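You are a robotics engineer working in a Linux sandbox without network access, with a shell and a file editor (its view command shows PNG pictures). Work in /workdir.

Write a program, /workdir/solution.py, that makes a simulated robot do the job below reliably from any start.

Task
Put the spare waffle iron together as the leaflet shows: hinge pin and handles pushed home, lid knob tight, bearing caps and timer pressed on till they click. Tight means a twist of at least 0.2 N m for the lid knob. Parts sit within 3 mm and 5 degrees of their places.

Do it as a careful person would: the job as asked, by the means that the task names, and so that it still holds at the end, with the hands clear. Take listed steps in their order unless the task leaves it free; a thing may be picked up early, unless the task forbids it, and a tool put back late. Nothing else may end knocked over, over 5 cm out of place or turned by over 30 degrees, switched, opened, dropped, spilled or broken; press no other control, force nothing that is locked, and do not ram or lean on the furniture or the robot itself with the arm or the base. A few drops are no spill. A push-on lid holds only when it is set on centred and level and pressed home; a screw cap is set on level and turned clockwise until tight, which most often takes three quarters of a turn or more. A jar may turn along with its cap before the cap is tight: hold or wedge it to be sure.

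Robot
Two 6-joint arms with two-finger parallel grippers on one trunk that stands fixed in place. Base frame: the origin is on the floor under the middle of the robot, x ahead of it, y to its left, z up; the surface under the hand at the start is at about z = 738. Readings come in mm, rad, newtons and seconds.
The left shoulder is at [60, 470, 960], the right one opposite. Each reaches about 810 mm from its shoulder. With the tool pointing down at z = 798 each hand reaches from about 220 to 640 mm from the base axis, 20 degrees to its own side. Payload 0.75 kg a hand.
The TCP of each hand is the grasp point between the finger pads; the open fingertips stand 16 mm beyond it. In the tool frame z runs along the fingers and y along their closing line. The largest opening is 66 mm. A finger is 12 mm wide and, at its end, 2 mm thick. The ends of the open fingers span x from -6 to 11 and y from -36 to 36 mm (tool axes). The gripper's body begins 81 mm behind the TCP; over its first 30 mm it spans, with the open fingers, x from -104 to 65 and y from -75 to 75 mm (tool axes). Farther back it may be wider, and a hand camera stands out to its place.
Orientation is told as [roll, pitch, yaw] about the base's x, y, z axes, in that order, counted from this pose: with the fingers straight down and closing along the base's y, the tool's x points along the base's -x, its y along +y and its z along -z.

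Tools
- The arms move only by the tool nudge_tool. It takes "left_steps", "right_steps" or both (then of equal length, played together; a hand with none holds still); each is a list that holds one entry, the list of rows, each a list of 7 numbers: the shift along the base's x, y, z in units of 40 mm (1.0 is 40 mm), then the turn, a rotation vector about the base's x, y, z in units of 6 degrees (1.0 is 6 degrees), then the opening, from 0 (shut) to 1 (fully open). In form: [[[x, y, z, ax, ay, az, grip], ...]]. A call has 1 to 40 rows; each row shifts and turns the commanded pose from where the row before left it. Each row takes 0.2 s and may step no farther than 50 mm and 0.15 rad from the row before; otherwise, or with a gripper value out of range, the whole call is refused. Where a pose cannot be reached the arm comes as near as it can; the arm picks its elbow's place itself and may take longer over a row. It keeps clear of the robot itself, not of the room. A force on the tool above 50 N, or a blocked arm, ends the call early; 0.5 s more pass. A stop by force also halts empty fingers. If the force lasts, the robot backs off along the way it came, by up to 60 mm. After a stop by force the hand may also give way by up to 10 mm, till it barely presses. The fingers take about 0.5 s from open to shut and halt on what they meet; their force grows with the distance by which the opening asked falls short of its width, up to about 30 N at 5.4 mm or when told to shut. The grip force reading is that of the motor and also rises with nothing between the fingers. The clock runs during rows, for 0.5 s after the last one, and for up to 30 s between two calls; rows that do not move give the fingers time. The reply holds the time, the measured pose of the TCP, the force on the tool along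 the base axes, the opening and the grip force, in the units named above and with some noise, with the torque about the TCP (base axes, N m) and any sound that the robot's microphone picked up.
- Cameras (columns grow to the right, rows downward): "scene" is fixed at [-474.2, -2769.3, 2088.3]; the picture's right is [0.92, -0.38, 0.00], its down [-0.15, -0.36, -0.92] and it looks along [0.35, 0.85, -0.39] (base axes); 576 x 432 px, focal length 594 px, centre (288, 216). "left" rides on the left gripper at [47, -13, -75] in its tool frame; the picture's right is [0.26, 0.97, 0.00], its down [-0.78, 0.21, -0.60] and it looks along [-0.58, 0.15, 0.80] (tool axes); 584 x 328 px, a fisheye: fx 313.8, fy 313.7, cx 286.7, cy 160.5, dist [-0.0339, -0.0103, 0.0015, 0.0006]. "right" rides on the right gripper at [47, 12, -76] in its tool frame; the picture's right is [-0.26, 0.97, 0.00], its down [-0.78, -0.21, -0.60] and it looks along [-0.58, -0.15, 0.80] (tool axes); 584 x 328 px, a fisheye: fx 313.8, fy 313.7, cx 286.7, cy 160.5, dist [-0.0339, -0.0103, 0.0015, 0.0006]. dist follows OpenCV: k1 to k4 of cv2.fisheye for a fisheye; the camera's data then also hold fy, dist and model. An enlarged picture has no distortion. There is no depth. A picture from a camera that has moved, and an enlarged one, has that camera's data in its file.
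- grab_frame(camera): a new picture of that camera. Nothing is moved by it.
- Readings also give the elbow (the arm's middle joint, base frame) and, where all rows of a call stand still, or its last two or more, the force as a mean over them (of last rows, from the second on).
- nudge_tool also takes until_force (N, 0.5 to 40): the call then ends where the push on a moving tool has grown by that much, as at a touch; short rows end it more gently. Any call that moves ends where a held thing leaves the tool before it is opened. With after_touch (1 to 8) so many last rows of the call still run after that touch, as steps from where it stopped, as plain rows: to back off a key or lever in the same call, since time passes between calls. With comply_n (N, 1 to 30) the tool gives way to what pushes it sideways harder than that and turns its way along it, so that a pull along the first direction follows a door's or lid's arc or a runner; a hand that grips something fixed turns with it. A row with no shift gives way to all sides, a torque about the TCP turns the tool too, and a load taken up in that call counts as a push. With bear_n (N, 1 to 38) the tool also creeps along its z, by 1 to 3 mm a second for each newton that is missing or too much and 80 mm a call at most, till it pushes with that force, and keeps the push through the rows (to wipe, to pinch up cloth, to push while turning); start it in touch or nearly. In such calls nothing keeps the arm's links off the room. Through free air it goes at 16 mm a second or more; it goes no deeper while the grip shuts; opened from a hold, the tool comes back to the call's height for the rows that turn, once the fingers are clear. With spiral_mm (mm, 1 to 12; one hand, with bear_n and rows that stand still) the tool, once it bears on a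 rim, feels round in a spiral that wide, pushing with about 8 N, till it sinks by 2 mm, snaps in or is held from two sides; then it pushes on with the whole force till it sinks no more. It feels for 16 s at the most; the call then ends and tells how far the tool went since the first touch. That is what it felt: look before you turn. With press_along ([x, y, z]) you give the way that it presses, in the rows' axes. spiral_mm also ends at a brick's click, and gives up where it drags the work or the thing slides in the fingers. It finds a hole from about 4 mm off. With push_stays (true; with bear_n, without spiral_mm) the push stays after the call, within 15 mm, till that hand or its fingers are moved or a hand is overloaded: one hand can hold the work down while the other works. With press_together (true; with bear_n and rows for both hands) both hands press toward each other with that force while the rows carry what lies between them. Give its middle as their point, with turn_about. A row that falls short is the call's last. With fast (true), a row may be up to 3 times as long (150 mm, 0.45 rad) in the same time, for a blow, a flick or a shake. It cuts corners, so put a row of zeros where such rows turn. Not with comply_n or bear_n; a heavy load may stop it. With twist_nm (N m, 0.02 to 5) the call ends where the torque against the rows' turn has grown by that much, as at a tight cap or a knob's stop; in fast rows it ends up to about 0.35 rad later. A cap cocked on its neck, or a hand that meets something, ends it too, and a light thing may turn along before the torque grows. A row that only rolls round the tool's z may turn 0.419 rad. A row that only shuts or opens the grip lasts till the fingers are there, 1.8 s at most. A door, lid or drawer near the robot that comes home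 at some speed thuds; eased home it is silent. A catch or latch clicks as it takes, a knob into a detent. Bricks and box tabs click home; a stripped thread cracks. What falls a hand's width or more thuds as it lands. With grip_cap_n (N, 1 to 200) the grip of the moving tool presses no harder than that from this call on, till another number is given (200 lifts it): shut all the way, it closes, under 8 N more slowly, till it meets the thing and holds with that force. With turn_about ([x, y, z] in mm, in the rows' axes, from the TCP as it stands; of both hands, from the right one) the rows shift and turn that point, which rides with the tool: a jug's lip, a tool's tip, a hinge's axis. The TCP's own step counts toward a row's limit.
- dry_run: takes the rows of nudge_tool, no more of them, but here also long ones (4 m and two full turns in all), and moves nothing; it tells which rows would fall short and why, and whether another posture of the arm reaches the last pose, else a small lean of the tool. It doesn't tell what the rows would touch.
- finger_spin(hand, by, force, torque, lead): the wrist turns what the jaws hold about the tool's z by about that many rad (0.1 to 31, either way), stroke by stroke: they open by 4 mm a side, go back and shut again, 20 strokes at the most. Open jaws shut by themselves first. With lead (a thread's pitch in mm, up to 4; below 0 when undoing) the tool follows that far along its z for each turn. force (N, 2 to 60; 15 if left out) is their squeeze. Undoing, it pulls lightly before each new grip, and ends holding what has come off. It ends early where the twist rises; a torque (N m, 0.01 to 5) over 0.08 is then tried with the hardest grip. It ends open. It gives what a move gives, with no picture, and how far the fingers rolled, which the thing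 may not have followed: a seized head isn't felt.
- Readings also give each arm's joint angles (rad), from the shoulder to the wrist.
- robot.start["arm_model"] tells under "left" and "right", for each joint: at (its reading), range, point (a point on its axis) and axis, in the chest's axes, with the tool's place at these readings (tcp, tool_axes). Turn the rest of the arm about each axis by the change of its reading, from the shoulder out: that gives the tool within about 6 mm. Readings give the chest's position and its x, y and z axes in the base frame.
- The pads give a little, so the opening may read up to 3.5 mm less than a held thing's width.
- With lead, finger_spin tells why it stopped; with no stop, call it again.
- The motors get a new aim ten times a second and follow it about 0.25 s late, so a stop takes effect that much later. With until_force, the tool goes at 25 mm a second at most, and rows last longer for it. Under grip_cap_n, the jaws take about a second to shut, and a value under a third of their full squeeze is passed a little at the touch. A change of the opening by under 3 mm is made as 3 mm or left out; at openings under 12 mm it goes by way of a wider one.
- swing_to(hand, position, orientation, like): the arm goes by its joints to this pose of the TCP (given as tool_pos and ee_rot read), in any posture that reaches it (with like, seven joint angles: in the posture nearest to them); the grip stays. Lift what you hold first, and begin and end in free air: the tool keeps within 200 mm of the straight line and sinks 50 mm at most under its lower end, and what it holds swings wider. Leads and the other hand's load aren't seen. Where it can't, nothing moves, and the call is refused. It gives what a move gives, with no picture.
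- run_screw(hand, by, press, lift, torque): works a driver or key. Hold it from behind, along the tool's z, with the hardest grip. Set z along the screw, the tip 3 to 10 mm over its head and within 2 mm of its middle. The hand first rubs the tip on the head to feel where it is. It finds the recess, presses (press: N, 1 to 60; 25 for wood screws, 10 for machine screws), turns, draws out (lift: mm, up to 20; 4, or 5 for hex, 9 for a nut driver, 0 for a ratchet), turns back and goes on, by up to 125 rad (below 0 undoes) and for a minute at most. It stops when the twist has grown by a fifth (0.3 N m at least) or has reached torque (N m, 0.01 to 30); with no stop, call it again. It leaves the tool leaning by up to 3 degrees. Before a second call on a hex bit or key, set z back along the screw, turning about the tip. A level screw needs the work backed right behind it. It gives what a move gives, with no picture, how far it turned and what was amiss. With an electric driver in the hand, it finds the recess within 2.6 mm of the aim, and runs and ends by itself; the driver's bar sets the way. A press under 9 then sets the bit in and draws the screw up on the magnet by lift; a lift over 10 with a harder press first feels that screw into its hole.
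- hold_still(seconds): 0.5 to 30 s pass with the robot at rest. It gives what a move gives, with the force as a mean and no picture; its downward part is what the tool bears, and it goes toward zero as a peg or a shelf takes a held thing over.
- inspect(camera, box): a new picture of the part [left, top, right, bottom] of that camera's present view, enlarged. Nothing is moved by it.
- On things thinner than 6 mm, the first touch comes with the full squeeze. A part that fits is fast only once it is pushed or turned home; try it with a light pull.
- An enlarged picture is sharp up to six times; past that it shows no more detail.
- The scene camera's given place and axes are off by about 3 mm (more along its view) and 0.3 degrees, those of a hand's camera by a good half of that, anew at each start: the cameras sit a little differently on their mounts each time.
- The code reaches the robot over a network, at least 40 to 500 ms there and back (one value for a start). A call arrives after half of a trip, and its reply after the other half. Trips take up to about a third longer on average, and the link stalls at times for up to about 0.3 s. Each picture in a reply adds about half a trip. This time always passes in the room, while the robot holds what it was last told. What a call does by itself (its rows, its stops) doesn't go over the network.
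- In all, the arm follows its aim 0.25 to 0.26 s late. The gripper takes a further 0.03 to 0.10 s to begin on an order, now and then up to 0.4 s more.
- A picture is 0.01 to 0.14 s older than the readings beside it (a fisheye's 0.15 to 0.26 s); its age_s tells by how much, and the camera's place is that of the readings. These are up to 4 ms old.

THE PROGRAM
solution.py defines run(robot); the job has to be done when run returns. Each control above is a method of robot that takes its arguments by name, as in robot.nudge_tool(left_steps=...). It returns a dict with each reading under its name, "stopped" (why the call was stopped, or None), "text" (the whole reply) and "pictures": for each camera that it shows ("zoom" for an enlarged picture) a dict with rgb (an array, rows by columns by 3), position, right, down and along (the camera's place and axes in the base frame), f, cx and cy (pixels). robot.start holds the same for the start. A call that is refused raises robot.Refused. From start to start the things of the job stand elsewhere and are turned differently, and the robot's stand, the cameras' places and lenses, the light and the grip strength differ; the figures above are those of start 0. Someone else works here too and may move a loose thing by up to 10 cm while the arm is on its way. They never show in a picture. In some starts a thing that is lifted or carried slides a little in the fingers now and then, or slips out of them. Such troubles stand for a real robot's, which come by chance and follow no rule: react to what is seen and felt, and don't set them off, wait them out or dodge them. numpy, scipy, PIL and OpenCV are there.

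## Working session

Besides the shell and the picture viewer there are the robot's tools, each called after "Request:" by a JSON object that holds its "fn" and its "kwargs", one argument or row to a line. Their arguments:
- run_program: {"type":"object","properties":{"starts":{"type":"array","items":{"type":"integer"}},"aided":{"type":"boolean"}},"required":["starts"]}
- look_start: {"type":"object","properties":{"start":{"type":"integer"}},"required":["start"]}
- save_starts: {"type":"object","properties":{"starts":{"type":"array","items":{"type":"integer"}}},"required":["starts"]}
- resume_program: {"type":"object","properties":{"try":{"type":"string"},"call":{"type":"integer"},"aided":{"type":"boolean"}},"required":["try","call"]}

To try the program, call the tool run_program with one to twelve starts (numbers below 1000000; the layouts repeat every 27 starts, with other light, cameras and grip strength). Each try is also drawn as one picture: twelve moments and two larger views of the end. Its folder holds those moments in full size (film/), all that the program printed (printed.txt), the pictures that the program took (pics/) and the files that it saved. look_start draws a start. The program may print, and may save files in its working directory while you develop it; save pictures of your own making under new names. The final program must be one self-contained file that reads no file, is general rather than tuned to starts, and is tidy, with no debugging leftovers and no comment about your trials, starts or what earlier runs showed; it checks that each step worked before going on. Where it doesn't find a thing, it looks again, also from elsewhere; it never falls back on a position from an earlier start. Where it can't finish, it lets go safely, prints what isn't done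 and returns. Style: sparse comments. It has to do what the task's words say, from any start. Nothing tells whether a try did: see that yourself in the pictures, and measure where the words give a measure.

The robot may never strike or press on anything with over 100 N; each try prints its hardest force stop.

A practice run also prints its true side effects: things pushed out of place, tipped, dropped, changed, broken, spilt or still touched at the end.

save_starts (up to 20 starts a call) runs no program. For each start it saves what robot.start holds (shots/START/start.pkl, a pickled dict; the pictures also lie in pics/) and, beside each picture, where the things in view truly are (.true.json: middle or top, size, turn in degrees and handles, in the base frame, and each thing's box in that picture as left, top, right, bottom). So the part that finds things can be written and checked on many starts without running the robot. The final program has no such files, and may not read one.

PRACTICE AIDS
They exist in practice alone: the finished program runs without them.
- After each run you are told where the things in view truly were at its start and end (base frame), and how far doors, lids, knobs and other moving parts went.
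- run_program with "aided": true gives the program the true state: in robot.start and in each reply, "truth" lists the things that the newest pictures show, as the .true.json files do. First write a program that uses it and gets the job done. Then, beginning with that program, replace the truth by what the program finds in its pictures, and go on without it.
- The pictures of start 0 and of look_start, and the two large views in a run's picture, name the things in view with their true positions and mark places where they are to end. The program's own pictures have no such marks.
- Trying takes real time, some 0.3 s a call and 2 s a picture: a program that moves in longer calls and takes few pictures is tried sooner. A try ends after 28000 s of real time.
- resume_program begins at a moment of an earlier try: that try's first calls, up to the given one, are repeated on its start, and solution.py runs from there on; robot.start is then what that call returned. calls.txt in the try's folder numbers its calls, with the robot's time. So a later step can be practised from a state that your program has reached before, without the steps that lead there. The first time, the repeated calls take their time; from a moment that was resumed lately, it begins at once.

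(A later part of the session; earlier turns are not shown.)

```bash
cd /workdir && cat src/c_edge.py src/e_belief.py && sed -n 1,50p src/d_parts.py && sed -n 125,171p src/d_parts.py
```

```text
# ---------------------------------------------------------------- edges in pictures

BINS = 8


class View:
    """A picture made ready for the search for edges."""

    def __init__(self, pic):
        self.cam = Camera(pic)
        self.rgb = self.cam.rgb
        self.size = vec(*self.rgb.shape[1::-1])
        self.img = cv2.GaussianBlur(((self.rgb.astype(np.float32) + 6) / 256) ** 0.8 * 256, (0, 0), 0.8)
        self.free = np.ones(self.rgb.shape[:2], bool)
        grey = self.img.mean(2)
        grain = np.abs(cv2.Laplacian(grey, -1))[self.rgb.max(2) < 250]
        self.floor = max(0.5, 0.9 * float(np.median(grain))) if grain.size else 0.5
        self.maps = {}

    def inside(self, uv):
        ok = ((uv > 2) & (uv < self.size - 3)).all(-1)
        at = np.where(ok[..., None], uv + 0.5, 0).astype(int)
        return ok & self.free[at[..., 1], at[..., 0]]

    def edge_maps(self, spread):
        """For each direction, how near a sharp edge of that direction lies, less the clutter there."""
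        if not self.maps:
            soft = cv2.GaussianBlur(self.img, (0, 0), 0.7)
            gx, gy = cv2.Sobel(soft, -1, 1, 0) / 8, cv2.Sobel(soft, -1, 0, 1) / 8
            xx, yy, xy = (gx * gx).sum(2), (gy * gy).sum(2), (gx * gy).sum(2)
            angle = 0.5 * np.arctan2(2 * xy, xx - yy)
            g = np.sqrt(xx + yy)
            v, u = np.indices(g.shape, np.float32)
            du, dv = np.cos(angle), np.sin(angle)
            beside = {k: cv2.remap(g, u + k * du, v + k * dv, cv2.INTER_LINEAR) for k in (-4, -1, 1, 4)}
            sharp = g - 0.5 * (beside[-4] + beside[4])
            ridge = (g >= beside[-1]) & (g > beside[1]) & (sharp > self.floor) & (sharp > 0.3 * g) & self.free
            self.ridges = [ridge & (np.abs(wrap(angle - k * np.pi / BINS, np.pi)) < 0.3) for k in range(BINS)]
        if spread not in self.maps:
            near = []
            for ridge in self.ridges:
                ridge = ridge.astype(np.float32)
                lines = (ridge > 0) & (cv2.boxFilter(ridge, -1, (7, 7), normalize=False) > 3.5)
                d = cv2.distanceTransform((~lines).astype(np.uint8), cv2.DIST_L2, 3)
                near.append(np.exp(-0.5 * (np.minimum(d, 99) / spread) ** 2))
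            near = np.array(near)
            self.maps[spread] = (near - 0.6 * np.roll(near, BINS // 2, 0)) * self.free
        return self.maps[spread]

    def profiles(self, uv, normal, reach):
        """Offsets and strengths of the sharp edges across each sample."""
        k = np.arange(-reach - 5, reach + 6, dtype=np.float32)
        along = np.stack([normal[:, 1], -normal[:, 0]], 1)
        line = uv[:, None] + k[None, :, None] * normal[:, None]
        cut = 0
        for d in (-2.2, -0.75, 0.75, 2.2):
            m = (line + d * along[:, None]).astype(np.float32)
            cut = cut + cv2.remap(self.img, m[..., 0], m[..., 1], cv2.INTER_LINEAR,
                                  borderMode=cv2.BORDER_REPLICATE) / 4
        g = np.linalg.norm(cut[:, 2:] - cut[:, :-2], axis=2) / 2
        low, mid, high = g[:, 3:-5], g[:, 4:-4], g[:, 5:-3]
        sharp = mid - 0.5 * (np.minimum(g[:, :-8], g[:, 1:-7]) + np.minimum(g[:, 8:], g[:, 7:-1]))
        peak = (mid >= high) & (mid > low) & (sharp > self.floor) & (sharp > 0.3 * mid) & self.inside(line[:, 5:-5])
        offset = k[5:-5] + 0.5 * (low - high) / np.minimum(low - 2 * mid + high, -1e-6)
        return offset, np.where(peak, np.minimum(sharp / (6 * self.floor), 1.0), 0.0)


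class Trace:
    """The edge samples of one shape that a view shows; C is the shape's pose in the camera."""

    def __init__(self, view, shape, C, others=(), most=400):
        self.view = view
        eye = inv(C)[:3, 3]
        X, seen, outline = shape.facing(eye)
        P = apply(C, X)
        seen &= (P[:, 2] > 15) & view.inside(view.cam.pixels(P))
        index = np.flatnonzero(seen)
        index = index[~shape.hides(X[index], eye)]
        for other, O in others:
            back = inv(O)
            index = index[~other.hides(apply(back, P[index]), back[:3, 3], 0.3)]
        if len(index) > most:
            index = index[np.linspace(0, len(index) - 1, most).astype(int)]
        uv = view.cam.pixels(P[index])
        t = view.cam.pixels(apply(C, X[index] + 0.1 * shape.D[index])) - uv
        length = np.linalg.norm(t, axis=1) + 1e-9
        self.index, self.X, self.uv, self.outline = index, X[index], uv, outline[index]
        self.normal = np.stack([-t[:, 1], t[:, 0]], 1) / length[:, None]
        self.weight = shape.weight[index] * np.minimum(length * 10 * shape.step / 4, 1.0)
        self.bin = np.round(np.arctan2(self.normal[:, 1], self.normal[:, 0]) / np.pi * BINS).astype(int) % BINS

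    def search(self, reach):
        self.offset, self.strength = self.view.profiles(self.uv, self.normal, reach)

    def moved(self, C):
        return ((self.view.cam.pixels(apply(C, self.X)) - self.uv) * self.normal).sum(1)

    def slopes(self, C):
        """Change of each sample's offset with a shift and a turn of the shape in its own axes."""
        P = apply(C, self.X)
        uv = self.view.cam.pixels(P)
        g = np.stack([((self.view.cam.pixels(P + 0.01 * e) - uv) * self.normal).sum(1) for e in np.eye(3)], 1)
        g = 100 * g @ C[:3, :3]
        return np.hstack([g, np.cross(self.X, g)])

    def pull(self, C, blur):
        """Distance of each sample to the edge that it most likely belongs to, and the trust in that."""
        d = self.offset - self.moved(C)[:, None]
        w = self.strength * np.exp(-0.5 * (d / blur) ** 2)
        total = w.sum(1)
        return (w * d).sum(1) / (total + 1e-9), total / (total + 0.12)


# ---------------------------------------------------------------- what is known, and how well

class Belief:
    """A Kalman filter over the arms' errors, the cameras' mounts and the places of all things."""

    def __init__(self):
        self.P = np.zeros((0, 0))
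        self.nodes = []
        self.dice = np.random.RandomState(1)

    def add(self, node, cov):
        node.at = slice(len(self.P), len(self.P) + len(cov))
        self.P = np.pad(self.P, (0, len(cov)))
        self.P[node.at, node.at] = cov
        self.nodes.append(node)

    def fade(self, at, kept, cov):
        self.P[at, :] *= kept
        self.P[:, at] *= kept
        self.P[at, at] += cov

    def snapshot(self):
        state = lambda node: {k: v for k, v in vars(node).items() if k in ("local", "errors")}
        return self.P.copy(), {node: state(node) for node in self.nodes}

    def restore(self, snapshot):
        self.P, self.nodes = snapshot[0].copy(), list(snapshot[1])
        for node in self.nodes:
            vars(node).update(snapshot[1][node])

    def relative(self, eye, body):
        """The body's pose in the camera, its slopes against the state, and its covariance."""
        C = inv(eye.pose()) @ body.pose()
        G = body.slopes() - adjoint(inv(C)) @ eye.slopes()
        return C, G, G @ self.P @ G.T + spread(0.1, 0.1, 0.1, 0.05, 0.05, 0.05)

    def take(self, eye, body, fit):
        C, G, S = self.relative(eye, body)
        PG = self.P @ G.T
        gain = PG @ np.linalg.inv(S)
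        dx = gain @ unscrew(inv(C) @ fit.taken)
        goal = C @ screw(G @ dx)
        for _ in range(2):
            for node in self.nodes:
                node.shift(dx[node.at])
            dx = gain @ unscrew(inv(body.pose()) @ eye.pose() @ goal)
        self.P = self.P - PG @ np.linalg.solve(np.eye(6) + fit.H @ S, fit.H) @ PG.T
        self.P = (self.P + self.P.T) / 2


class Body:
    def __init__(self, belief, parent, local, cov, shape=None):
        self.belief, self.parent, self.local, self.shape = belief, parent, local, shape
        belief.add(self, cov)

    def pose(self):
        return self.local if self.parent is None else self.parent.pose() @ self.local

    def slopes(self):
        if self.parent is None:
            G = np.zeros((6, len(self.belief.P)))
        else:
            G = adjoint(inv(self.local)) @ self.parent.slopes()
        G[:, self.at] += np.eye(6)
        return G

    def shift(self, dx):
        self.local = self.local @ screw(dx)

    def put(self, parent, local, cov):
        self.parent, self.local = parent, local
        self.belief.fade(self.at, 0.0, cov)

    def loosen(self, cov):
        self.belief.fade(self.at, 1.0, cov)


class Fit:
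    """The pose C of a shape in a view, from its edges and a prior (C0, S)."""

    def __init__(self, view, shape, C0, S, others=(), start=None):
        self.view, self.shape, self.C0, self.S, self.others = view, shape, C0, S, others
        self.C = C0 if start is None else start
        self.H = np.zeros((6, 6))
        self.match = self.shown = self.strain = 0.0

    def trace(self, most=400):
        return Trace(self.view, self.shape, self.C, self.others, most)

    def guesses(self, dice, count=3):
        """The likeliest poses, by trying many from the prior on the edge maps."""
        t = self.trace(140)
        if len(t.uv) < 12:
            return []
        root = np.linalg.cholesky(self.S)
        P, cam = apply(self.C, t.X), self.view.cam
        flow = np.array([cam.pixels(apply(self.C @ screw(0.01 * e), t.X)) - cam.pixels(P) for e in root.T]) * 100
        reach = np.sqrt(np.mean(((flow * t.normal).sum(2) ** 2).sum(0)))
        if reach < 1.5:
            return [self.C]
        t.weight /= t.weight.sum()

        def scores(z, blur):
            uv = t.uv.astype(np.float32) + np.tensordot(z.astype(np.float32), flow.astype(np.float32), 1) + 0.5
            u, v = (np.clip(uv[..., k], 0, self.view.size[k] - 1).astype(int) for k in (0, 1))
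            return self.view.edge_maps(blur)[t.bin, v, u] @ t.weight - 0.004 * (z * z).sum(1)

        blur = 2 if reach < 5 else 4 if reach < 18 else 7
        z = dice.randn(int(np.clip(60 * reach ** 1.7, 600, 16000)), 6) * 1.3
        z[0] = 0
        score, found = scores(z, blur), []
        across = (flow * t.normal).sum(2)
        metric = (across * t.weight) @ across.T
        jog = np.linalg.cholesky(np.linalg.inv(np.eye(6) + metric / blur ** 2))
        for _ in range(count):
            best = z[score.argmax()]
            score[(((z - best) @ metric) * (z - best)).sum(1) < (1.2 * blur) ** 2] = -9
            for size, fine in ((1.0, blur), (0.6, min(blur, 4)), (0.4, 2), (0.2, 2)):
                near = best + np.vstack([np.zeros(6), dice.randn(300, 6) @ jog.T * size])
                best = near[scores(near, fine).argmax()]
            found.append(self.C @ screw(root @ best))
        return found

    def refine(self):
        stiff = np.linalg.inv(self.S)
        for reach, blurs in ((8, (2.5, 2.0, 1.6, 1.3)), (4, (1.2, 1.0, 1.0))):
            t = self.trace()
            if len(t.uv) < 12:
                self.match = self.shown = 0.0
                return self
            t.search(reach)
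            scale = self.view.cam.f[0] / np.linalg.norm(apply(self.C, t.X), axis=1)
            for blur in blurs:
                d, trust = t.pull(self.C, blur)
                w = trust * t.weight
                w *= min(0.3, 24 / (w.sum() + 1e-9)) / (0.45 ** 2 + (0.22 * scale) ** 2)
                J = t.slopes(self.C)
                self.H = (J.T * w) @ J
                off = unscrew(inv(self.C0) @ self.C)
                self.C = self.C @ screw(np.linalg.solve(self.H + stiff, (J.T * w) @ d - stiff @ off))
        weight = t.weight * np.where(t.outline, 1.0, 0.5)
        self.shown = t.weight.sum()
        self.match = t.pull(self.C, np.maximum(1.0, 0.25 * scale)[:, None])[1] @ weight / weight.sum()
        self.soften(t.X, np.median(scale), stiff)
        return self

    def soften(self, X, scale, stiff):
        """Allows for the errors that all edges of one view share, and for more if the fit is strained."""
        middle = X.mean(0)
        sight = middle - inv(self.C)[:3, 3]
        radius = max(np.sqrt(((X - middle) ** 2).sum(1).mean()), 5.0)
        error = np.hypot(0.15, 0.25 / scale)
        N = np.diag(np.r_[np.full(3, error), np.full(3, error / radius + 0.03 * DEG)] ** 2)
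        N[:3, :3] += np.outer(sight, sight) * (1.3 * error / radius) ** 2
        N = adjoint(pose(middle)) @ N @ adjoint(pose(middle)).T
        H = self.H + 0.01 * stiff
        seen = np.linalg.solve(H, (H + stiff) @ unscrew(inv(self.C0) @ self.C))
        N = N + np.linalg.inv(H)
        self.strain = seen @ np.linalg.solve(N + self.S, seen)
        self.H = np.linalg.inv(N * max(1.0, self.strain / 7))
        self.taken = self.C0 @ screw(np.linalg.solve(self.H + stiff, self.H @ seen))

    def worth(self):
        return self.match - 0.004 * self.strain

    def best(self, dice, count=3):
        fits = [Fit(self.view, self.shape, self.C0, self.S, self.others, C).refine()
                for C in self.guesses(dice, count)]
        return max(fits, key=Fit.worth, default=self)


# ---------------------------------------------------------------- the parts, in mm from the middle of their foot

BOTH = (-1, 1)


def frame_shape(s):
    s.box(pm(170), pm(105), (2, 17.6), r=3)
    s.prism(rectangle(pm(105.5), pm(95.5)), (17.6, 20.5), caps=(INNER, CREASE), sides=False)
    s.prism(rectangle(pm(101.5), pm(91.5))[::-1], (17.6, 20.5), caps=(INNER, CREASE), sides=False)
    s.solid(cuboid(pm(105.5), pm(95.5), (17.6, 20.5)), cuboid(pm(101.5), pm(91.5), (0, 50)))
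    for x in (-150, 150):
        s.box(pm(14.8, x), pm(27.7), (17.6, 104), r=0.8, caps=(INNER, CREASE), solid=False)
        s.solid(cuboid(pm(14.8, x), pm(27.7), (17.6, 104)), cuboid(pm(8.2, x), pm(12.2), (90, 120)), r=1)
        s.prism(rectangle(pm(7, x), pm(11))[::-1], (90, 102.8), caps=(None, CREASE), sides=False)
        s.prism(rectangle(pm(8.2, x), pm(12.2))[::-1], (90, 104), caps=(None, CREASE), sides=False)
    s.patch(pm(22, 140), pm(20, -71.7), 18.1)
    s.ring(4, 19, (1, 0), (0, 1), centre=(-140, -72))


def pan_shape(s):
    for k in BOTH:
        for a, b, out in (((k * 100, -80), (k * 100, 80), k * EX), ((-90, k * 90), (90, k * 90), k * EY)):
            c, d = a - 2 * out[:2], b - 2 * out[:2]
            s.line((*a, 16.3), (*b, 16.3), out, EZ)
            s.line((*c, 16.3), (*d, 16.3), -out, EZ)
            s.line((*a, 0), (*b, 0), out, -EZ, r=3)
            s.line((*c, 2), (*d, 2), -out, EZ, INNER)
        s.box(pm(22), pm(1.5, k * 88.5), (17, 32))
    s.solid(cuboid(pm(100), pm(90), (0, 16.3)), cuboid(pm(98), pm(88), (2, 50)), r=2)


def block_shape(s):
    half = [(19, 12), (19, 38.5), (17.5, 40), (12.9, 40), (11.4, 38.5), (11.4, 28)]
    s.prism(half + [(-y, z) for y, z in half[::-1]], pm(12), "x")
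    s.box(pm(6.5), pm(10.5), (0, 12), caps=(CREASE, None))
    s.solid(cuboid(pm(12), pm(19), (12, 28)))
    for k in BOTH:
        s.solid(hull([(x, k * y, z) for x in pm(12) for y, z in half]))


def knuckle(s, y, z, keep):
    s.rod(9, y, (z, -116), "y")
    for end, k in zip(y, BOTH):
        s.ring(9, end, (1, 0), (0, k), centre=(z, -116), axis="y", keep=keep)
        s.ring(4.6, end, (-1, 0), (0, k), centre=(z, -116), axis="y")


def housing_shape(s):
    s.ring(4, 44.5, (1, 0), (0, 1), centre=(10, 0), axis="y", r=0.5)


def knob_shape(s):
    s.rod(15, (6.2, 18.6))
    s.ring(15, 18.6, (1, 0), (1, 1))
    s.ring(13.3, 21, (1, 1), (0, 1))
    s.ring(15, 6.2, (1, 0), (1, -1))
    s.solid(drum(13.3, (6, 21)))
    s.rod(8.8, (0, 6))
    s.ring(8.8, 0, (1, 0), (0, -1))
    s.ring(5, 0, (-1, 0), (0, -1), weight=2)


def timer_shape(s):
    s.box(pm(24), pm(18), (10, 19.5), r=2)
    s.box(pm(24), pm(18), (0, 10), caps=(CREASE, None))
    s.prism(rectangle(pm(18), pm(12))[::-1], (0, 10), caps=(CREASE, None), sides=False)
    s.patch(pm(19), (-1.4, 14.4), 19.7)
    s.ring(4.5, 20.5, (1, 0), (0, 1), centre=(0, -9.4))


class Kind:
    """turns: how many ways round it looks the same (0: any); centre: of its weight; weight: about, in N."""

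    def __init__(self, name, draw, step, turns, centre, weight):
        self.name, self.turns, self.centre, self.weight = name, turns, vec(*centre), weight
        self.shape = Shape(step)
        draw(self.shape)
        self.shape.done()
        self.skin = self.shape.skin(3.0)
        self.coarse = thinned(self.skin, 9.0)
        self.field = 2.2 * self.shape.size + 80


FRAME = Kind("frame", frame_shape, 2.5, 1, (0, 0, 20), 12)
PAN = Kind("drip pan", pan_shape, 3, 2, (0, 0, 4), 1.4)
BLOCK = Kind("bearing block", block_shape, 1.5, 2, (0, 0, 21), 0.2)
HOUSING = Kind("housing", housing_shape, 2.5, 1, (8, 0, 12), 5.5)
CAP = Kind("bearing cap", cap_shape, 1.5, 2, (0, 0, 22), 0.2)
HANDLE = Kind("handle", handle_shape, 1.5, 1, (2, 0, 10), 0.2)
EARED = Kind("eared grid", eared_shape, 3, 2, (0, 0, 10), 6.5)
BOSSED = Kind("bossed grid", bossed_shape, 2.5, 0, (0, 0, 10), 7.2)
LID = Kind("lid", lid_shape, 2.5, 1, (12, 0, 22), 5.5)
PIN = Kind("hinge pin", pin_shape, 1.5, 1, (0, -18, 10), 0.3)
KNOB = Kind("lid knob", knob_shape, 1.5, 0, (0, 0, 12), 0.1)
TIMER = Kind("timer", timer_shape, 1.5, 1, (0, 0, 12), 0.2)
```

```bash
cd /workdir && cat src/h_world.py && cat tmp/st.py
```

```text
# ---------------------------------------------------------------- moving and looking

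class Trouble(Exception):
    """A step that did not work."""


class Missing(Trouble):
    """A part that is nowhere to be seen."""


class Part(Body):
    def __init__(self, belief, kind, parent, local, cov):
        super().__init__(belief, parent, local, cov, kind.shape)
        self.kind, self.fitted, self.trust, self.sense, self.rested = kind, False, 1, 0.0, local

    def centre(self):
        return apply(self.pose(), self.shape.middle)

    def rides_on(self, body):
        return self.parent is body or (isinstance(self.parent, Part) and self.parent.rides_on(body))


def alike(kind, T):
    """All poses in which a part looks as at T."""
    turns = kind.turns or 24
    return [T @ flat(0, 0, 0, 2 * np.pi * k / turns) for k in range(turns)]


def seen_from(T, cov):
    """A covariance given at the pose T of a body's axes, in the body's own axes."""
    return adjoint(T) @ cov @ adjoint(T).T


def lying(local, shift, turn):
    return seen_from(pose(R=local[:3, :3].T), spread(shift, shift, 0.15, 0.05, 0.05, turn))


class Room:
    """What one arm and its load have to keep clear of."""

    def __init__(self, world, arm, partner=True, without=()):
        self.arm, self.floor, self.partner = arm, world.table.local[2, 3], partner
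        other = world.other(arm)
        things = [apply(p.pose(), p.kind.skin) for p in world.parts if not p.rides_on(arm) and p not in without]
        self.things = cKDTree(np.vstack([world.leaflet] + things), balanced_tree=False)
        self.other_hand = cKDTree(apply(other.pose(), hand_points(other.width)))
        self.other_limbs = cKDTree(other.limbs())

    def from_partner(self, q, P=None):
        P, limbs = apply(self.arm.pose(q), hand_points(66))[::3] if P is None else P, self.arm.limbs(q)
        return min(nearest(self.other_hand, P, 65).min() - 25, nearest(self.other_limbs, P, 110).min() - 70,
                   nearest(self.other_hand, limbs, 110).min() - 70, nearest(self.other_limbs, limbs, 150).min() - 110)

    def clearance(self, q, width, load=None):
        """How far the arm at q stays from everything, up to 40 mm; load is points in the tool's axes."""
        P = hand_points(width)
        slack = np.clip(-0.12 * (P[:, 2] + 15), 0, 9)
        if load is not None:
            P, slack = np.vstack([P, load]), np.r_[slack, np.zeros(len(load))]
        P = apply(self.arm.pose(q), P)
        apart = np.min([nearest(self.things, P, 50), P[:, 2] - self.floor, from_platform(P)], axis=0) - slack
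        return min(self.from_partner(q, P[::3]) if self.partner else 40, apart.min(),
                   nearest(self.things, self.arm.limbs(q), 90).min() - 50, 40)


def nearest(tree, points, most):
    return tree.query(points, distance_upper_bound=most)[0]


class Rig:
    """The robot with what it knows of the table."""

    def __init__(self, robot):
        self.robot, self.belief = robot, Belief()
        self.left, self.right = self.arms = [Arm(hand, robot.start, self.belief) for hand in SIDE]
        self.table = Body(self.belief, None, flat(0, 0, 740), spread(0, 0, 7, 0, 0, 0))
        self.parts, self.lost, self.leaflet = [], [], np.zeros((1, 3))
        self.clicks = self.pops = self.tries = 0

    def other(self, arm):
        return self.right if arm is self.left else self.left

    def note(self, reply):
        for arm in self.arms:
            arm.note(reply)
        self.reply = reply
        heard = str(reply.get("heard"))
        self.clicks += heard.count("snap") + heard.count("click")
        self.pops += heard.count("pop")
        return reply

    def send(self, plans, **how):
        """Plays rows for one or both arms; False if they were cut short."""
        count = max(len(rows) for rows in plans.values())
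        for arm in plans:
            self.get_in_step(arm)
        for first in range(0, count, 40):
            steps = {arm.hand + "_steps": [(rows + arm.still(count - len(rows)))[first:first + 40]]
                     for arm, rows in plans.items()}
            reply = self.note(self.robot.nudge_tool(**steps, **how))
            if reply["stopped"] or any("out of reach" in key for key in reply):
                for arm in self.arms:
                    arm.lose_track()
                for arm in self.arms:
                    if arm.held and "left the tool" in str(reply["stopped"]) and f"{arm.hand} hand" in reply["stopped"]:
                        arm.slipped = True
                        raise Trouble(f"the {arm.held.kind.name} slipped out")
                return False
        return True

    def get_in_step(self, arm):
        """Rows count from the robot's own aim; a swing on the spot makes that known again."""
        T, arm.astray = arm.astray, None
        if T is not None:
            try:
                self.note(self.robot.swing_to(
                    hand=arm.hand, position=T[:3, 3].tolist(), like=np.insert(arm.q, 2, 0).tolist(),
                    orientation=Rotation.from_matrix(T[:3, :3] @ DOWN).as_euler("xyz").tolist()))
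            except self.robot.Refused:
                arm.astray = arm.command

    def set_grip(self, arm, width):
        arm.grip = float(np.clip(width / 66, 0, 1))
        self.send({arm: arm.still(4)})

    def line(self, arm, A, B, step):
        far, turned = gap(A, B)
        n = int(max(far / step, turned * 300 / step)) + 1
        path = [arm.joints(blend(A, B, (k + 1) / n), 0.0) for k in range(n)]
        return None if any(q is None for q in path) else path

    def glide(self, arm, T, step=12.0, **how):
        """A straight move of the tool."""
        path = None if T is None else self.line(arm, arm.pose(), T, step)
        if path is None:
            raise Trouble(f"the {arm.hand} hand does not reach")
        free = self.send({arm: arm.rows(path) + arm.still(2)}, **how)
        if free and arm.touching is None:
            arm.learn()
        return free

    def play(self, arm, poses, push=(0, 0, 0)):
        """Goes through some poses, a row for each, with a steady push."""
        path = [arm.joints(T, 0.0) for T in poses]
        if any(q is None for q in path):
            raise Trouble(f"the {arm.hand} hand does not reach")
        arm.pushing = vec(*push)
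        self.send({arm: arm.rows(path, [arm.pushing] * len(path)) + arm.still(1)})

    def settle(self, arm, goal, within=0.8, tries=4):
        """Repeats small moves till the tool is at the pose that goal() gives."""
        for _ in range(tries):
            far, turned = gap(arm.pose(), goal())
            if far < within and turned < within * DEG:
                break
            self.glide(arm, goal(), 6.0)

    def load_of(self, arm):
        carried = [apply(inv(arm.pose()) @ p.pose(), p.kind.coarse) for p in self.parts if p.rides_on(arm)]
        return thinned(np.vstack(carried), 12.0) if carried else None

    def raised(self, arm, T, height):
        """A pose above T, drawn in towards the shoulder as far as it has to be."""
        inward = unit((shoulder(arm.hand) - T[:3, 3]) * (1, 1, 0))
        return next((B for B in (shifted(T, height * EZ + inward * d) for d in range(0, 200, 20))
                     if arm.joints(B) is not None), None)

    def climb(self, arm, q, aside, height, step):
        """Legs that lead from q a step aside and then straight up; None if they are out of reach."""
        legs, A = [], arm.pose(q)
        for shift, up in ((aside, min(height, 25) * (any(aside) and not aside[2])), (0 * aside, height)):
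            if any(shift) or up:
                B = self.raised(arm, shifted(A, shift), up)
                legs.append(None if B is None else self.line(arm, A, B, step))
                if legs[-1] is None:
                    return None
                A = B
        return legs

    def route(self, arm, q, room):
        """Legs of a way to q: up, across by the joints and down, with a step aside where that is needed."""
        load, step = self.load_of(arm), 34.0 if arm.held is None else 24.0
        width, dice, heights = max(arm.width, 66 * arm.grip), self.belief.dice, (0, 50, 110, 180, 260)
        ends = [(arm.pose(e)[:3, 3], min(room.clearance(e, width, load), 26) - 2) for e in (arm.q, q)]
        ways = [(-back * arm.pose()[:3, 2], a, 0 * EZ, b) for back in (0, 35)
                for a, b in sorted(((a, b) for a in heights for b in heights), key=sum)]
        ways += [(vec(*dice.randn(2), 0) * (50 + k / 2), dice.choice(heights),
                  vec(*dice.randn(2), 0) * 70 * (k % 3 == 2), dice.choice(heights)) for k in range(240)]
        best = (-99, None)
        for aside, up, beside, down in ways:
            rise, fall = self.climb(arm, arm.q, aside, up, 0.7 * step), self.climb(arm, q, beside, down, 0.7 * step)
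            if rise is None or fall is None:
                continue
            a, fall = rise[-1][-1] if rise else arm.q, sum(fall, [q])[::-1]
            n = int(max(np.abs(fall[0] - a) * (650, 650, 500, 300, 300, 270)) / step) + 1
            legs = rise + [list(np.linspace(a, fall[0], n + 1)[1:]), fall[1:]]
            path = sum(legs, [])
            worst = min([0] + [4 * (STRENGTH - arm.effort(p, arm.borne))
                               for before, p in zip([arm.q] + path, path) if arm.borne and p[1] < before[1]])
            for p in path[2::4] + path[::4] + path[1::2]:
                if worst < best[0]:
                    break
                need = min([26] + [c + 0.18 * np.linalg.norm(arm.pose(p)[:3, 3] - at) for at, c in ends])
                worst = min(worst, (room.clearance(p, width, load) - need) / (2 + 0.45 * max(need, 0)))
            if worst > best[0]:
                best = worst, legs
            if best[0] > -0.25 * any(aside) - 0.01:
                break
        return best[1] if best[0] > -1 - 0.3 * self.tries else None

    def travel(self, arm, T):
        q = arm.joints(T)
        legs = None if q is None else self.route(arm, q, Room(self, arm))
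        if legs is None:
            raise Trouble(f"no free way for the {arm.hand} hand")
        arm.watched = None
        rows = sum((arm.rows(leg) + arm.still(2) for leg in legs if leg), [])
        if not self.send({arm: rows}):
            raise Trouble(f"the {arm.hand} hand was stopped on its way")
        arm.learn()

    def rest(self, arm):
        T = pose((280, 480 * SIDE[arm.hand], 1030), DOWN)
        if arm.touching is None and gap(arm.pose(), T)[0] > 40:
            self.travel(arm, T)

    def viewpoints(self, arm, target, distance, steepness, pixel=(290, 115)):
        """Reachable tool poses that show the target from the given steepness, the handiest first."""
        ray = arm.eye.local[:3, :3] @ arm.lens.T[:3, :3].T @ arm.lens.rays(pixel)
        side = unit(np.cross(ray, EX))
        M = np.array([ray, side, np.cross(ray, side)])
        outward, found = np.arctan2(*(target - shoulder(arm.hand))[1::-1]), []
        for elevation in steepness:
            for bearing in outward + np.arange(-90, 91, 15) * DEG:
                for roll in (0, -0.5, 0.5):
                    R = rz(bearing) @ ry(elevation * DEG) @ rx(roll) @ M
                    T = pose(target - R @ (ray * distance + arm.eye.local[:3, 3]), R)
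                    q = arm.joints(T, 0.12)
                    if q is not None and from_platform(np.linspace(target, target - R @ ray * distance, 20)).min() > 30:
                        found.append((abs(q[3]) + 0.5 * abs(q[5]) + 0.015 * abs(elevation - steepness[0]), T))
        return [T for _, T in sorted(found, key=lambda f: f[0])]

    def go_to_any(self, arm, poses):
        room = Room(self, arm)
        for T in poses:
            if room.clearance(arm.joints(T), 66, self.load_of(arm)) > 25:
                try:
                    self.travel(arm, T)
                    return True
                except Trouble:
                    pass
        return False

    def picture(self, arm, at=None, size=None):
        """A view of the hand's camera; if a point is given, enlarged to so many mm around it."""
        limit, half = vec(*arm.lens.rgb.shape[1::-1]), np.inf
        if at is not None:
            P = apply(inv(arm.eye.pose()), at)
            half = max(size / 2 * arm.lens.f[0] / np.linalg.norm(P), 45)
        if half > 0.7 * limit[1]:
            pic = self.robot.grab_frame(camera=arm.hand)["pictures"][arm.hand]
        else:
            half = min(half, limit[1] / 2)
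            middle = np.clip(arm.lens.pixels(P), half, limit - half)
            box = np.r_[middle - half, middle + half].astype(int).tolist()
            pic = self.robot.inspect(camera=arm.hand, box=box)["pictures"]["zoom"]
        view = View(pic)
        view.arm = arm
        arm.mask(view)
        return view

    def pictures(self, arms, at, size):
        """Views of a point by those hands that have it before their cameras."""
        for arm in arms:
            P = apply(inv(arm.eye.pose()), at)
            off = np.abs(arm.lens.pixels(P) - arm.lens.c) - 0.3 * size * arm.lens.f[0] / np.linalg.norm(P)
            if np.all(off < arm.lens.c) and np.linalg.norm(P) < 700:
                yield self.picture(arm, at, size)

    def in_the_way(self, view, part):
        back, other = inv(view.arm.eye.pose()), self.other(view.arm)
        sight = unit(apply(back, part.centre()))
        near = [(p.shape, back @ p.pose()) for p in self.parts if p is not part and np.linalg.norm(
            np.cross(sight, apply(back, p.centre()))) < p.shape.size + part.shape.size]
        return near + [(hand_shape(other.width), back @ other.pose())]

    def expect(self, view, part):
        C, _, S = self.belief.relative(view.arm.eye, part)
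        return Fit(view, part.shape, C, S, self.in_the_way(view, part))

    def measure(self, view, part, least=0.41):
        """Fits a part to a view and takes that in; None if the view does not show enough of it."""
        fit = self.expect(view, part)
        if fit.trace().weight.sum() < 14:
            return None
        fit = fit.best(self.belief.dice)
        good = bool(fit.shown > 12 and fit.match - 0.006 * fit.strain > least and fit.strain < 35)
        if good:
            self.belief.take(view.arm.eye, part, fit)
        self.record(view, part, fit, good)
        return good

    def record(self, view, part, fit, good):
        pass

    def search(self, view, parts, loosen, leeways=(3, 8)):
        """Measures parts; if none of them fits, again with the leeway that loosen gives."""
        results = [self.measure(view, p) for p in parts]
        if any(results) or all(r is None for r in results):
            return any(results)
        kept = self.belief.P.copy()
        for much in leeways:
            loosen(much)
            if any([self.measure(view, p, 0.46 + 0.004 * much) for p in parts]):
                return True
        self.belief.P = kept
        return False

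    def unsettle(self, much=1.0):
        """A touch may have shifted the work, and its parts within their play."""
        play = {FRAME: spread(1, 1, 0.02, 0.01, 0.01, 0.4) * much ** 2, HOUSING: spread(0.5, 0.1, 0.1, 0.2, 0.03, 0.03),
                LID: seen_from(pose((-116, 0, 10)), spread(0.3, 0.3, 0.1, 0.1, 0.05, 0.5))}
        for part in self.parts:
            if part.fitted:
                part.loosen(play.get(part.kind, spread(0.2, 0.2, 0.1, 0.2, 0.2, 0.3)))

    def measure_work(self, view, but=None, leeways=(3, 8)):
        """Measures what is built so far, beginning with the parts that show most."""
        shown = {p: self.expect(view, p).trace(2000).weight.sum() for p in self.parts if p.fitted and p is not but}
        built = sorted((p for p in shown if shown[p] >= 14), key=lambda p: -shown[p])
        seen = self.search(view, built[:2], self.unsettle, leeways)
        return any([self.measure(view, p) for p in built[2:]]) or seen

    def lose(self, part):
        self.parts.remove(part)
        self.lost.append(part)
        part.fitted = False
        return Trouble(f"the {part.kind.name} is not where it was")

    def calibrate_mount(self, arm):
        for width in (40, 66):
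            self.set_grip(arm, width)
            view = self.picture(arm, arm.pose()[:3, 3], 95)
            view.free = view.rgb.max(2) > 0
            C, _, S = self.belief.relative(arm.eye, arm.fingers)
            fit = Fit(view, finger_edges(arm.width), C, S).best(self.belief.dice)
            if fit.match > 0.45:
                self.belief.take(arm.eye, arm.fingers, fit)
            self.record(view, arm.fingers, fit, fit.match > 0.45)
exec(open('/workdir/tmp/k0.py').read())
import io, base64, zlib
def state(run, name):
    f = sorted(glob.glob(f'/workdir/runs/{run}/state_{name}_*.pkl'), key=lambda f: int(f[:-4].split('_')[-1]))[-1]
    r = Fake(); r.start = {}
    return load_state(Full, r, base64.b64encode(zlib.compress(open(f,'rb').read(),1)), 0)
```

```bash
cd /workdir && cat src/j_hands.py
```

```text
# ---------------------------------------------------------------- taking hold and putting down

PAD, TIP = vec(3, 0, 9), vec(3.4, 0, 16)


class Grip:
    """A pose of the tool in a part's axes; slant: the part turns so far as the fingers shut."""

    def __init__(self, point, closing, approach, width, cost, play=8.0, slant=0.0, sway=1.0):
        R = np.array([np.cross(closing, approach), closing, approach]).T
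        self.shut = pose(point - R @ PAD, R)
        self.T = pose(point - rz(slant) @ R @ PAD, rz(slant) @ R)
        self.width, self.cost, self.slant, self.sway = width, cost, slant, sway
        self.opening, self.gap = min(66.0, width + 2 * play), 0.0 if play else 3.0


def grips_at(point, closing, width, cost=0.0, lean=50, **how):
    closing = unit(closing)
    return [Grip(vec(*point), k * closing, rot(closing * a) @ (-EX if closing[2] else -EZ), width, cost, **how)
            for a in np.arange(-lean, min(lean + 1, 180), 10) * DEG for k in BOTH]


def pokes_at(point, way):
    """Poses in which the shut fingers meet an upright face with the corner of their tips."""
    found = []
    for lean in (20, 30, 40, 50):
        for k in BOTH:
            closing, approach = k * np.cross(way, EZ), np.sin(lean * DEG) * way - np.cos(lean * DEG) * EZ
            R = np.array([np.cross(closing, approach), closing, approach]).T
            corner = TIP + 5 * np.sign(R[:, 0] @ way) * EX
            found.append(Grip(point + R @ (PAD - corner), closing, approach, 0, abs(lean - 40) / 40, play=0))
    return found


def presses_on(point, closing, opening, lean=20):
    """Poses in which the tips of the parted fingers stand on a level face."""
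    return [Grip(vec(*point) + g.T[:3, :3] @ (PAD - TIP), g.T[:3, 1], g.T[:3, 2], opening, 2 * (1 + g.T[2, 2]), play=0)
            for g in grips_at(point, closing, opening, lean=lean)]


def around(step):
    return [vec(np.cos(a), np.sin(a), 0) for a in np.arange(0, 360, step) * DEG]


def every_grip(kind):
    if kind is PAN:
        return [g for k in BOTH for g in grips_at((0, k * 88.5, 20), EY, 3, sway=3)] + [
            g for k in BOTH for y in (0, 25, -25) for g in grips_at((k * 99, y, 11.5), EX, 2, 0.3 + abs(y) / 80, sway=3)]
    if kind is HOUSING:
        return [g for u in around(15) if u[0] > 0.6 and abs(u[1]) > 0.3
                for g in grips_at(92.2 * u + 15 * EZ, u, 5.5, 0.5 * abs(u[1]), 20, sway=4)]
    if kind is EARED:
        return [g for k in BOTH for g in grips_at((0, 106 * k, 15), EX, 28, lean=30, sway=2)] + [
            g for u in around(10) if abs(u[0]) > 0.3
            for g in grips_at(84 * u + 26 * EZ, u, 6, 1.6 - abs(u[1]), 40, play=6, sway=2)]
    if kind is BOSSED:
        return [g for u in around(15)[:12] for g in grips_at((0, 0, 26), u, 22, play=10)]
    if kind is LID:
        return grips_at((48, 0, 43), EY, 22.6, lean=30)
    if kind is BLOCK:
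        return grips_at((0, 0, 27), EY, 38, lean=180) + grips_at((0, 0, 23), EX, 24, 0.25, 180)
    if kind is CAP:
        return grips_at((0, 0, 22), EY, 49, lean=180, play=7) + grips_at((0, 0, 33), EX, 31, 0.8, 180)
    if kind is PIN:
        return grips_at((0, -32, 11), EX, 20, lean=180)
    if kind is KNOB:
        return [g for u in around(30)[:6] for g in grips_at((0, 0, 14), u, 30, lean=180)]
    if kind is TIMER:
        return grips_at((0, 0, 13), EY, 36, lean=180) + grips_at((0, 0, 13), EX, 48, 0.3, 180, play=7)
    return grips_at((10, 0, 11), EY, 24, lean=180)


def spin_grips():
    """Grips on the knob that put its axis on that of the wrist."""
    return [Grip(12.5 * EZ + 2.6 * np.cross(u, -EZ), u, -EZ, 30, 0) for u in around(30)]


def table_grips(kind):
    """Grips to shift a part by: a block clings less to pads on its sides, and a far long part can be met askew."""
    if kind is BLOCK:
        return grips_at((0, 0, 27), EY, 38, 1.2, 180) + grips_at((0, 0, 23), EX, 24, lean=180)
    point, closing, width = ((0, 0, 11), EY, 24) if kind is HANDLE else ((0, -30, 11), EX, 20)
    return every_grip(kind) + [
        g for slant in (-35, -20, 20, 35) if kind in (HANDLE, PIN)
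        for g in grips_at(point, closing, width, 0.5 + abs(slant) / 40, play=21, slant=slant * DEG, sway=4)]


def turning_grips(kind):
    """Grips that also get at a part on its side or on its head."""
    more = {HANDLE: grips_at((10, 0, 10), EZ, 20, lean=180),
            TIMER: grips_at((0, 0, 8), EY, 36, 0.2, 180) + grips_at((0, 0, 8), EX, 48, 0.4, 180, play=7),
            KNOB: [g for u in around(30)[:6] for g in grips_at((0, 0, 9.5), u, 30, 0.2, 180)]}
    return every_grip(kind) + more.get(kind, [])


class Hands(Finder):
    def stance(self, arm, T, weight=0.0):
        """How awkward a pose of the tool is; infinite if it is out of reach."""
        q = arm.joints(T) if T[2, 2] < -0.1 else None
        if q is None:
            return np.inf
        return (0.7 * np.arccos(max(-1.0, min(1.0, -T[2, 2]))) + 0.2 * abs(q[3]) + 0.08 * abs(q[5])
                + 1.5 * max(0, 0.95 - q[2]) + 2 * max(0, 0.55 - q[4])
                + 0.6 * max(0, arm.effort(q, weight) - STRAIN))

    def worst_stance(self, arm, poses, weight=0.0):
        """The worst stance on a way; infinite also if the wrist would have to turn past its stop."""
        worst = max(self.stance(arm, T, weight) for T in poses)
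        if worst < np.inf and np.any(np.abs(np.diff([arm.joints(T)[5] for T in poses])) > 2.5):
            return np.inf
        return worst

    def choose(self, arms, part, grips, places, way=45 * EZ):
        """The handiest (cost, arm, grip, place) to bring a part to one of the (cost, pose) places, or None."""
        rooms, best = {}, (np.inf,)

        def free(arm, grip, at, *without):
            if (arm, without) not in rooms:
                rooms[arm, without] = Room(self, arm, False, without)
            return (arm.joints(at @ pose(-55 * EZ)) is not None
                    and rooms[arm, without].clearance(arm.joints(at), grip.opening) > 1.0)

        picks = [(g.cost + self.stance(arm, part.pose() @ g.T, part.kind.weight), arm, g) for arm in arms for g in grips]
        for first, arm, grip in sorted(picks, key=lambda p: p[0]):
            if first >= best[0] or not free(arm, grip, part.pose() @ grip.T):
                continue
            ends = []
            for extra, place in places:
                if first + extra < best[0]:
                    T = place @ grip.shut
                    cost = first + extra + max(self.stance(arm, B, part.kind.weight) for B in (T, shifted(T, way)))
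                    if cost < np.inf and arm.effort(arm.joints(T), part.kind.weight) < STRENGTH:
                        ends.append((cost, place))
            for cost, place in sorted(ends, key=lambda e: e[0])[:6]:
                if cost < best[0] and free(arm, grip, place @ grip.shut, part):
                    best = cost, arm, grip, place
        return best if len(best) > 1 else None

    def handiest(self, arms, part, grips, poses=()):
        """The best (arm, grip) for a part that is to pass through the given poses."""
        rooms = {arm: Room(self, arm, partner=False) for arm in arms}
        rated = [(g.cost + self.worst_stance(arm, [T @ g.T for T in (part.pose(), *poses)]), arm, g)
                 for arm in arms for g in grips]
        for cost, arm, grip in sorted(rated, key=lambda r: r[0]):
            T = part.pose() @ grip.T
            if cost < np.inf and arm.joints(T @ pose(-55 * EZ)) is not None:
                if rooms[arm].clearance(arm.joints(T @ pose(-grip.gap * EZ)), grip.opening) > 0.5:
                    return arm, grip
        raise Trouble(f"no hand gets at the {part.kind.name}")

    def make_way(self, arm, T):
        """Brings the tool to T, with the other arm out of the way if need be."""
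        try:
            if Room(self, arm).from_partner(arm.joints(T)) < 18:
                raise Trouble("the other hand is there")
            self.travel(arm, T)
        except Trouble:
            if arm.held and not arm.has_hold():
                raise
            self.rest(self.other(arm))
            self.travel(arm, T)

    def sight(self, arm, part):
        """Measures a part that lies before the hand, and what is around it; returns how far it has moved."""
        view, was = self.picture(arm), part.pose()
        if part.fitted:
            self.unsettle()
            self.measure_work(view)
        else:
            loosen = lambda much: part.loosen(lying(part.local, 2.5 * much, 2.5 * much))
            loosen(1)
            if not self.search(view, [part], loosen):
                raise self.lose(part)
            self.measure_all(view, part)
        return gap(was, part.pose())[0]

    def reach_for(self, arm, part, grip):
        at = lambda back: part.pose() @ grip.T @ pose(-back * EZ)
        self.make_way(arm, at(55))
        if self.sight(arm, part) > 18:
            raise Trouble(f"the {part.kind.name} has moved")
        arm.grip = grip.opening / 66
        self.glide(arm, at(30), 6)
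        self.settle(arm, lambda: at(26), 1.5, 3)
        self.glide(arm, at(5), 6)
        arm.touching = part
        self.advance(arm, lambda: at(0), at(0)[:3, 2], 4.0, near=1.0)

    def grasp(self, arm, part, grip):
        self.set_grip(arm, 0)
        arm.hold, arm.slipped = grip, False
        if not arm.has_hold() or arm.width > grip.width + 4:
            self.draw_back(arm, grip.opening)
            raise Trouble(f"the fingers missed the {part.kind.name}")
        off = inv(part.pose() @ grip.T @ pose(PAD)) @ arm.pose() @ pose(PAD)
        off = pose(off[:3, 3] * (1, 0, 1), ry(rotvec(off[:3, :3])[1]))
        part.put(arm, pose(PAD) @ inv(grip.shut @ pose(PAD) @ off), np.zeros((6, 6)))
        arm.held = part
        self.doubt_hold(arm, grip.sway)

    def doubt_hold(self, arm, much):
        part = arm.held
        part.loosen(seen_from(inv(part.local) @ pose(PAD), spread(0.8, 0.25, 0.8, 0.8, 1.5, 0.6) * much ** 2))

    def laid_like(self, part, local):
        """Where a part lies on the table, given that it rests on the same face as at local."""
        lies = inv(self.table.pose()) @ part.pose()
        return pose((*lies[:2, 3], local[2, 3]), rz(yaw_of(lies @ inv(local))) @ local[:3, :3])

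    def overhang(self, P):
        """How far points lie beyond where the table is known to be."""
        P = apply(inv(self.axes), P)[:, :2]
        return np.maximum(self.low - P, P - self.high).max()

    def slide_nearer(self, arm, ease):
        """Slides the held part over the table to where the shoulder lifts it with ease."""
        T, things, weight = arm.pose(), Room(self, arm).things, arm.held.kind.weight
        load = apply(T, self.load_of(arm))
        P, over = np.vstack([load, apply(T, hand_points(arm.width))]), max(20, self.overhang(load))
        apart, inward = min(12, nearest(things, P, 20).min() - 1), unit((shoulder(arm.hand) - T[:3, 3]) * (1, 1, 0))
        found = [(max(arm.effort(arm.q, weight), ease), 0 * EZ)]
        for angle in np.arange(-60, 61, 15) * DEG:
            for far in range(10, 200, 10):
                shift = far * rz(angle) @ inward
                q = arm.joints(shifted(T, shift), min(0.15, far / 300))
                if q is None or nearest(things, P + shift, 20).min() < apart or self.overhang(load + shift) > over:
                    break
                found.append((max(arm.effort(q, weight), ease) + far / 500, shift))
        shift = min(found, key=lambda f: f[0])[1]
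        if any(shift):
            self.glide(arm, shifted(T, shift), 5)
        if arm.effort(arm.q, weight) > STRENGTH + 0.05 * self.tries:
            local, name = self.laid_like(arm.held, arm.held.rested), arm.held.kind.name
            self.let_go(arm, self.table, local, lying(local, 3, 3))
            raise Trouble(f"the {name} is too far out to be lifted")

    def lift(self, arm, height=30):
        part, ease = arm.held, EASE - 0.4 * min(self.tries, 3)
        if part.pose()[2, 3] < self.table.pose()[2, 3] + 8 and arm.effort(arm.q, part.kind.weight) > ease:
            self.slide_nearer(arm, ease)
        if gap(self.table.pose() @ part.rested, part.pose())[0] < 130:
            part.rested = self.laid_like(part, part.rested)
        arm.borne, arm.borne_at, arm.touching = part.kind.weight, apply(part.local, part.kind.centre), None
        self.glide(arm, self.raised(arm, arm.pose(), height), 6)

    def measure_held(self, view, arm):
        if not arm.has_hold():
            raise Trouble(f"the {arm.held.kind.name} slipped out")
        return self.search(view, [arm.held], lambda much: self.doubt_hold(arm, much))

    def take(self, arm, part, grip):
        self.reach_for(arm, part, grip)
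        if part.parent is self.table:
            part.rested = part.local
        self.grasp(arm, part, grip)
        self.lift(arm)
        self.doubt_hold(arm, grip.sway)
        self.measure_held(self.picture(arm), arm)

    def advance(self, arm, goal, way, most, firm=0.0, near=0.5, step=4.0):
        """Moves along way till goal() is near and holds against firm newtons, or pushing with most is in vain.

        Returns how far off the goal still is.
        """
        off = lambda: goal()[:3, 3] - arm.pose()[:3, 3]
        force, was, trim, clicks, soft = 0.0, 0.0, np.zeros(3), self.clicks, arm.softness(way)
        for _ in range(45):
            before = off() @ way
            if before < near and (was >= firm or before < -4):
                break
            lead = np.clip(before + 0.3, 0.5, 2.0 if force > 1.5 else step)
            path = self.line(arm, arm.pose(), shifted(goal(), (lead - before) * way + trim), 2.0)
            if path is None:
                break
            path += [path[-1]] * int(abs(force - was) / 3)
            push = np.outer(np.linspace(was, force, len(path) + 1)[1:], way)
            if not self.send({arm: arm.rows(path, push) + arm.still(1)}):
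                was = 0.0
                break
            was, gain = force, before - off() @ way
            self.advanced(arm, goal, way, force)
            aside = off() - (off() @ way) * way
            trim = 0.85 * trim + 0.6 * unit(aside) * max(0, np.linalg.norm(aside) - 0.4)
            trim *= min(1, 2.5 / (np.linalg.norm(trim) + 1e-9))
            stalled = gain < 0.35 * lead
            if self.clicks > clicks or stalled and force >= most:
                break
            if stalled or off() @ way < near:
                force = min(most, force + min(2.0, 2.5 / soft) + 0.35 * force)
            else:
                force = max(0, force - max(0, gain - lead) / soft)
        arm.pushing, arm.eased = was * way, arm.joints(shifted(goal(), -(off() @ way) * way), 0.0)
        return off() @ way

    def advanced(self, arm, goal, way, force):
        pass

    def relax(self, *arms):
        """Stops pushing, and stays where the tool is."""
        count = 1 + int(max(np.linalg.norm(arm.pushing) for arm in arms) / 4)
        fading, plans = np.linspace(1, 0, count + 1)[1:], {}
        for arm in arms:
            arm.side[1:3] = 0
            arm.last = arm.q if arm.eased is None else (arm.q + arm.eased) / 2
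            plans[arm] = arm.rows([arm.last] * count, np.outer(fading, arm.pushing)) + arm.still(1)
            arm.pushing = np.zeros(3)
        self.send(plans)

    def let_go(self, arm, base, local, cov):
        part = arm.held
        arm.borne = 0.0
        self.relax(arm)
        part.put(base, local, cov)
        arm.held = None
        self.draw_back(arm, arm.hold.opening)

    def draw_back(self, arm, opening):
        self.set_grip(arm, opening)
        self.glide(arm, arm.pose() @ pose(-30 * EZ), 5)
        arm.touching, arm.grip = None, 1.0
        self.glide(arm, arm.pose() @ pose(-25 * EZ), 8)

    def set_down(self, arm, local):
        """Puts the held part on the table and measures where it lies."""
        part = arm.held
        at = lambda up: shifted(self.table.pose() @ local, up * EZ) @ inv(part.local)
        self.make_way(arm, at(30))
        self.doubt_hold(arm, 1.5)
        self.measure_held(self.picture(arm), arm)
        self.glide(arm, at(8), 6)
        arm.touching = self.table
        self.advance(arm, lambda: at(0), -EZ, 6.0, 2.0)
        local, held = self.laid_like(part, local), part.local
        self.let_go(arm, self.table, local, lying(local, 2.0, 2.0))
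        try:
            self.sight(arm, part)
        except Trouble:
            self.shed(arm, part, held)
            raise

    def shed(self, arm, part, held):
        """Strips off a part that has come along on a finger, by setting it down again and moving on past it."""
        view, opened = self.picture(arm), (arm.width - arm.hold.width) / 2 * EY
        fit = max((Fit(view, part.shape, inv(arm.eye.local) @ shifted(held, k * opened), spread(2, 2, 2, 3, 3, 3))
                   .best(self.belief.dice) for k in BOTH), key=Fit.worth)
        if fit.worth() > 0.55:
            T = shifted(arm.pose(), (part.pose() - arm.eye.pose() @ fit.C)[:3, 3])
            self.glide(arm, shifted(T, 6 * EZ), 6)
            arm.touching = self.table
            self.advance(arm, lambda: shifted(T, -14 * EZ), -EZ, 6.0)
            self.relax(arm)
            self.draw_back(arm, 66)
```

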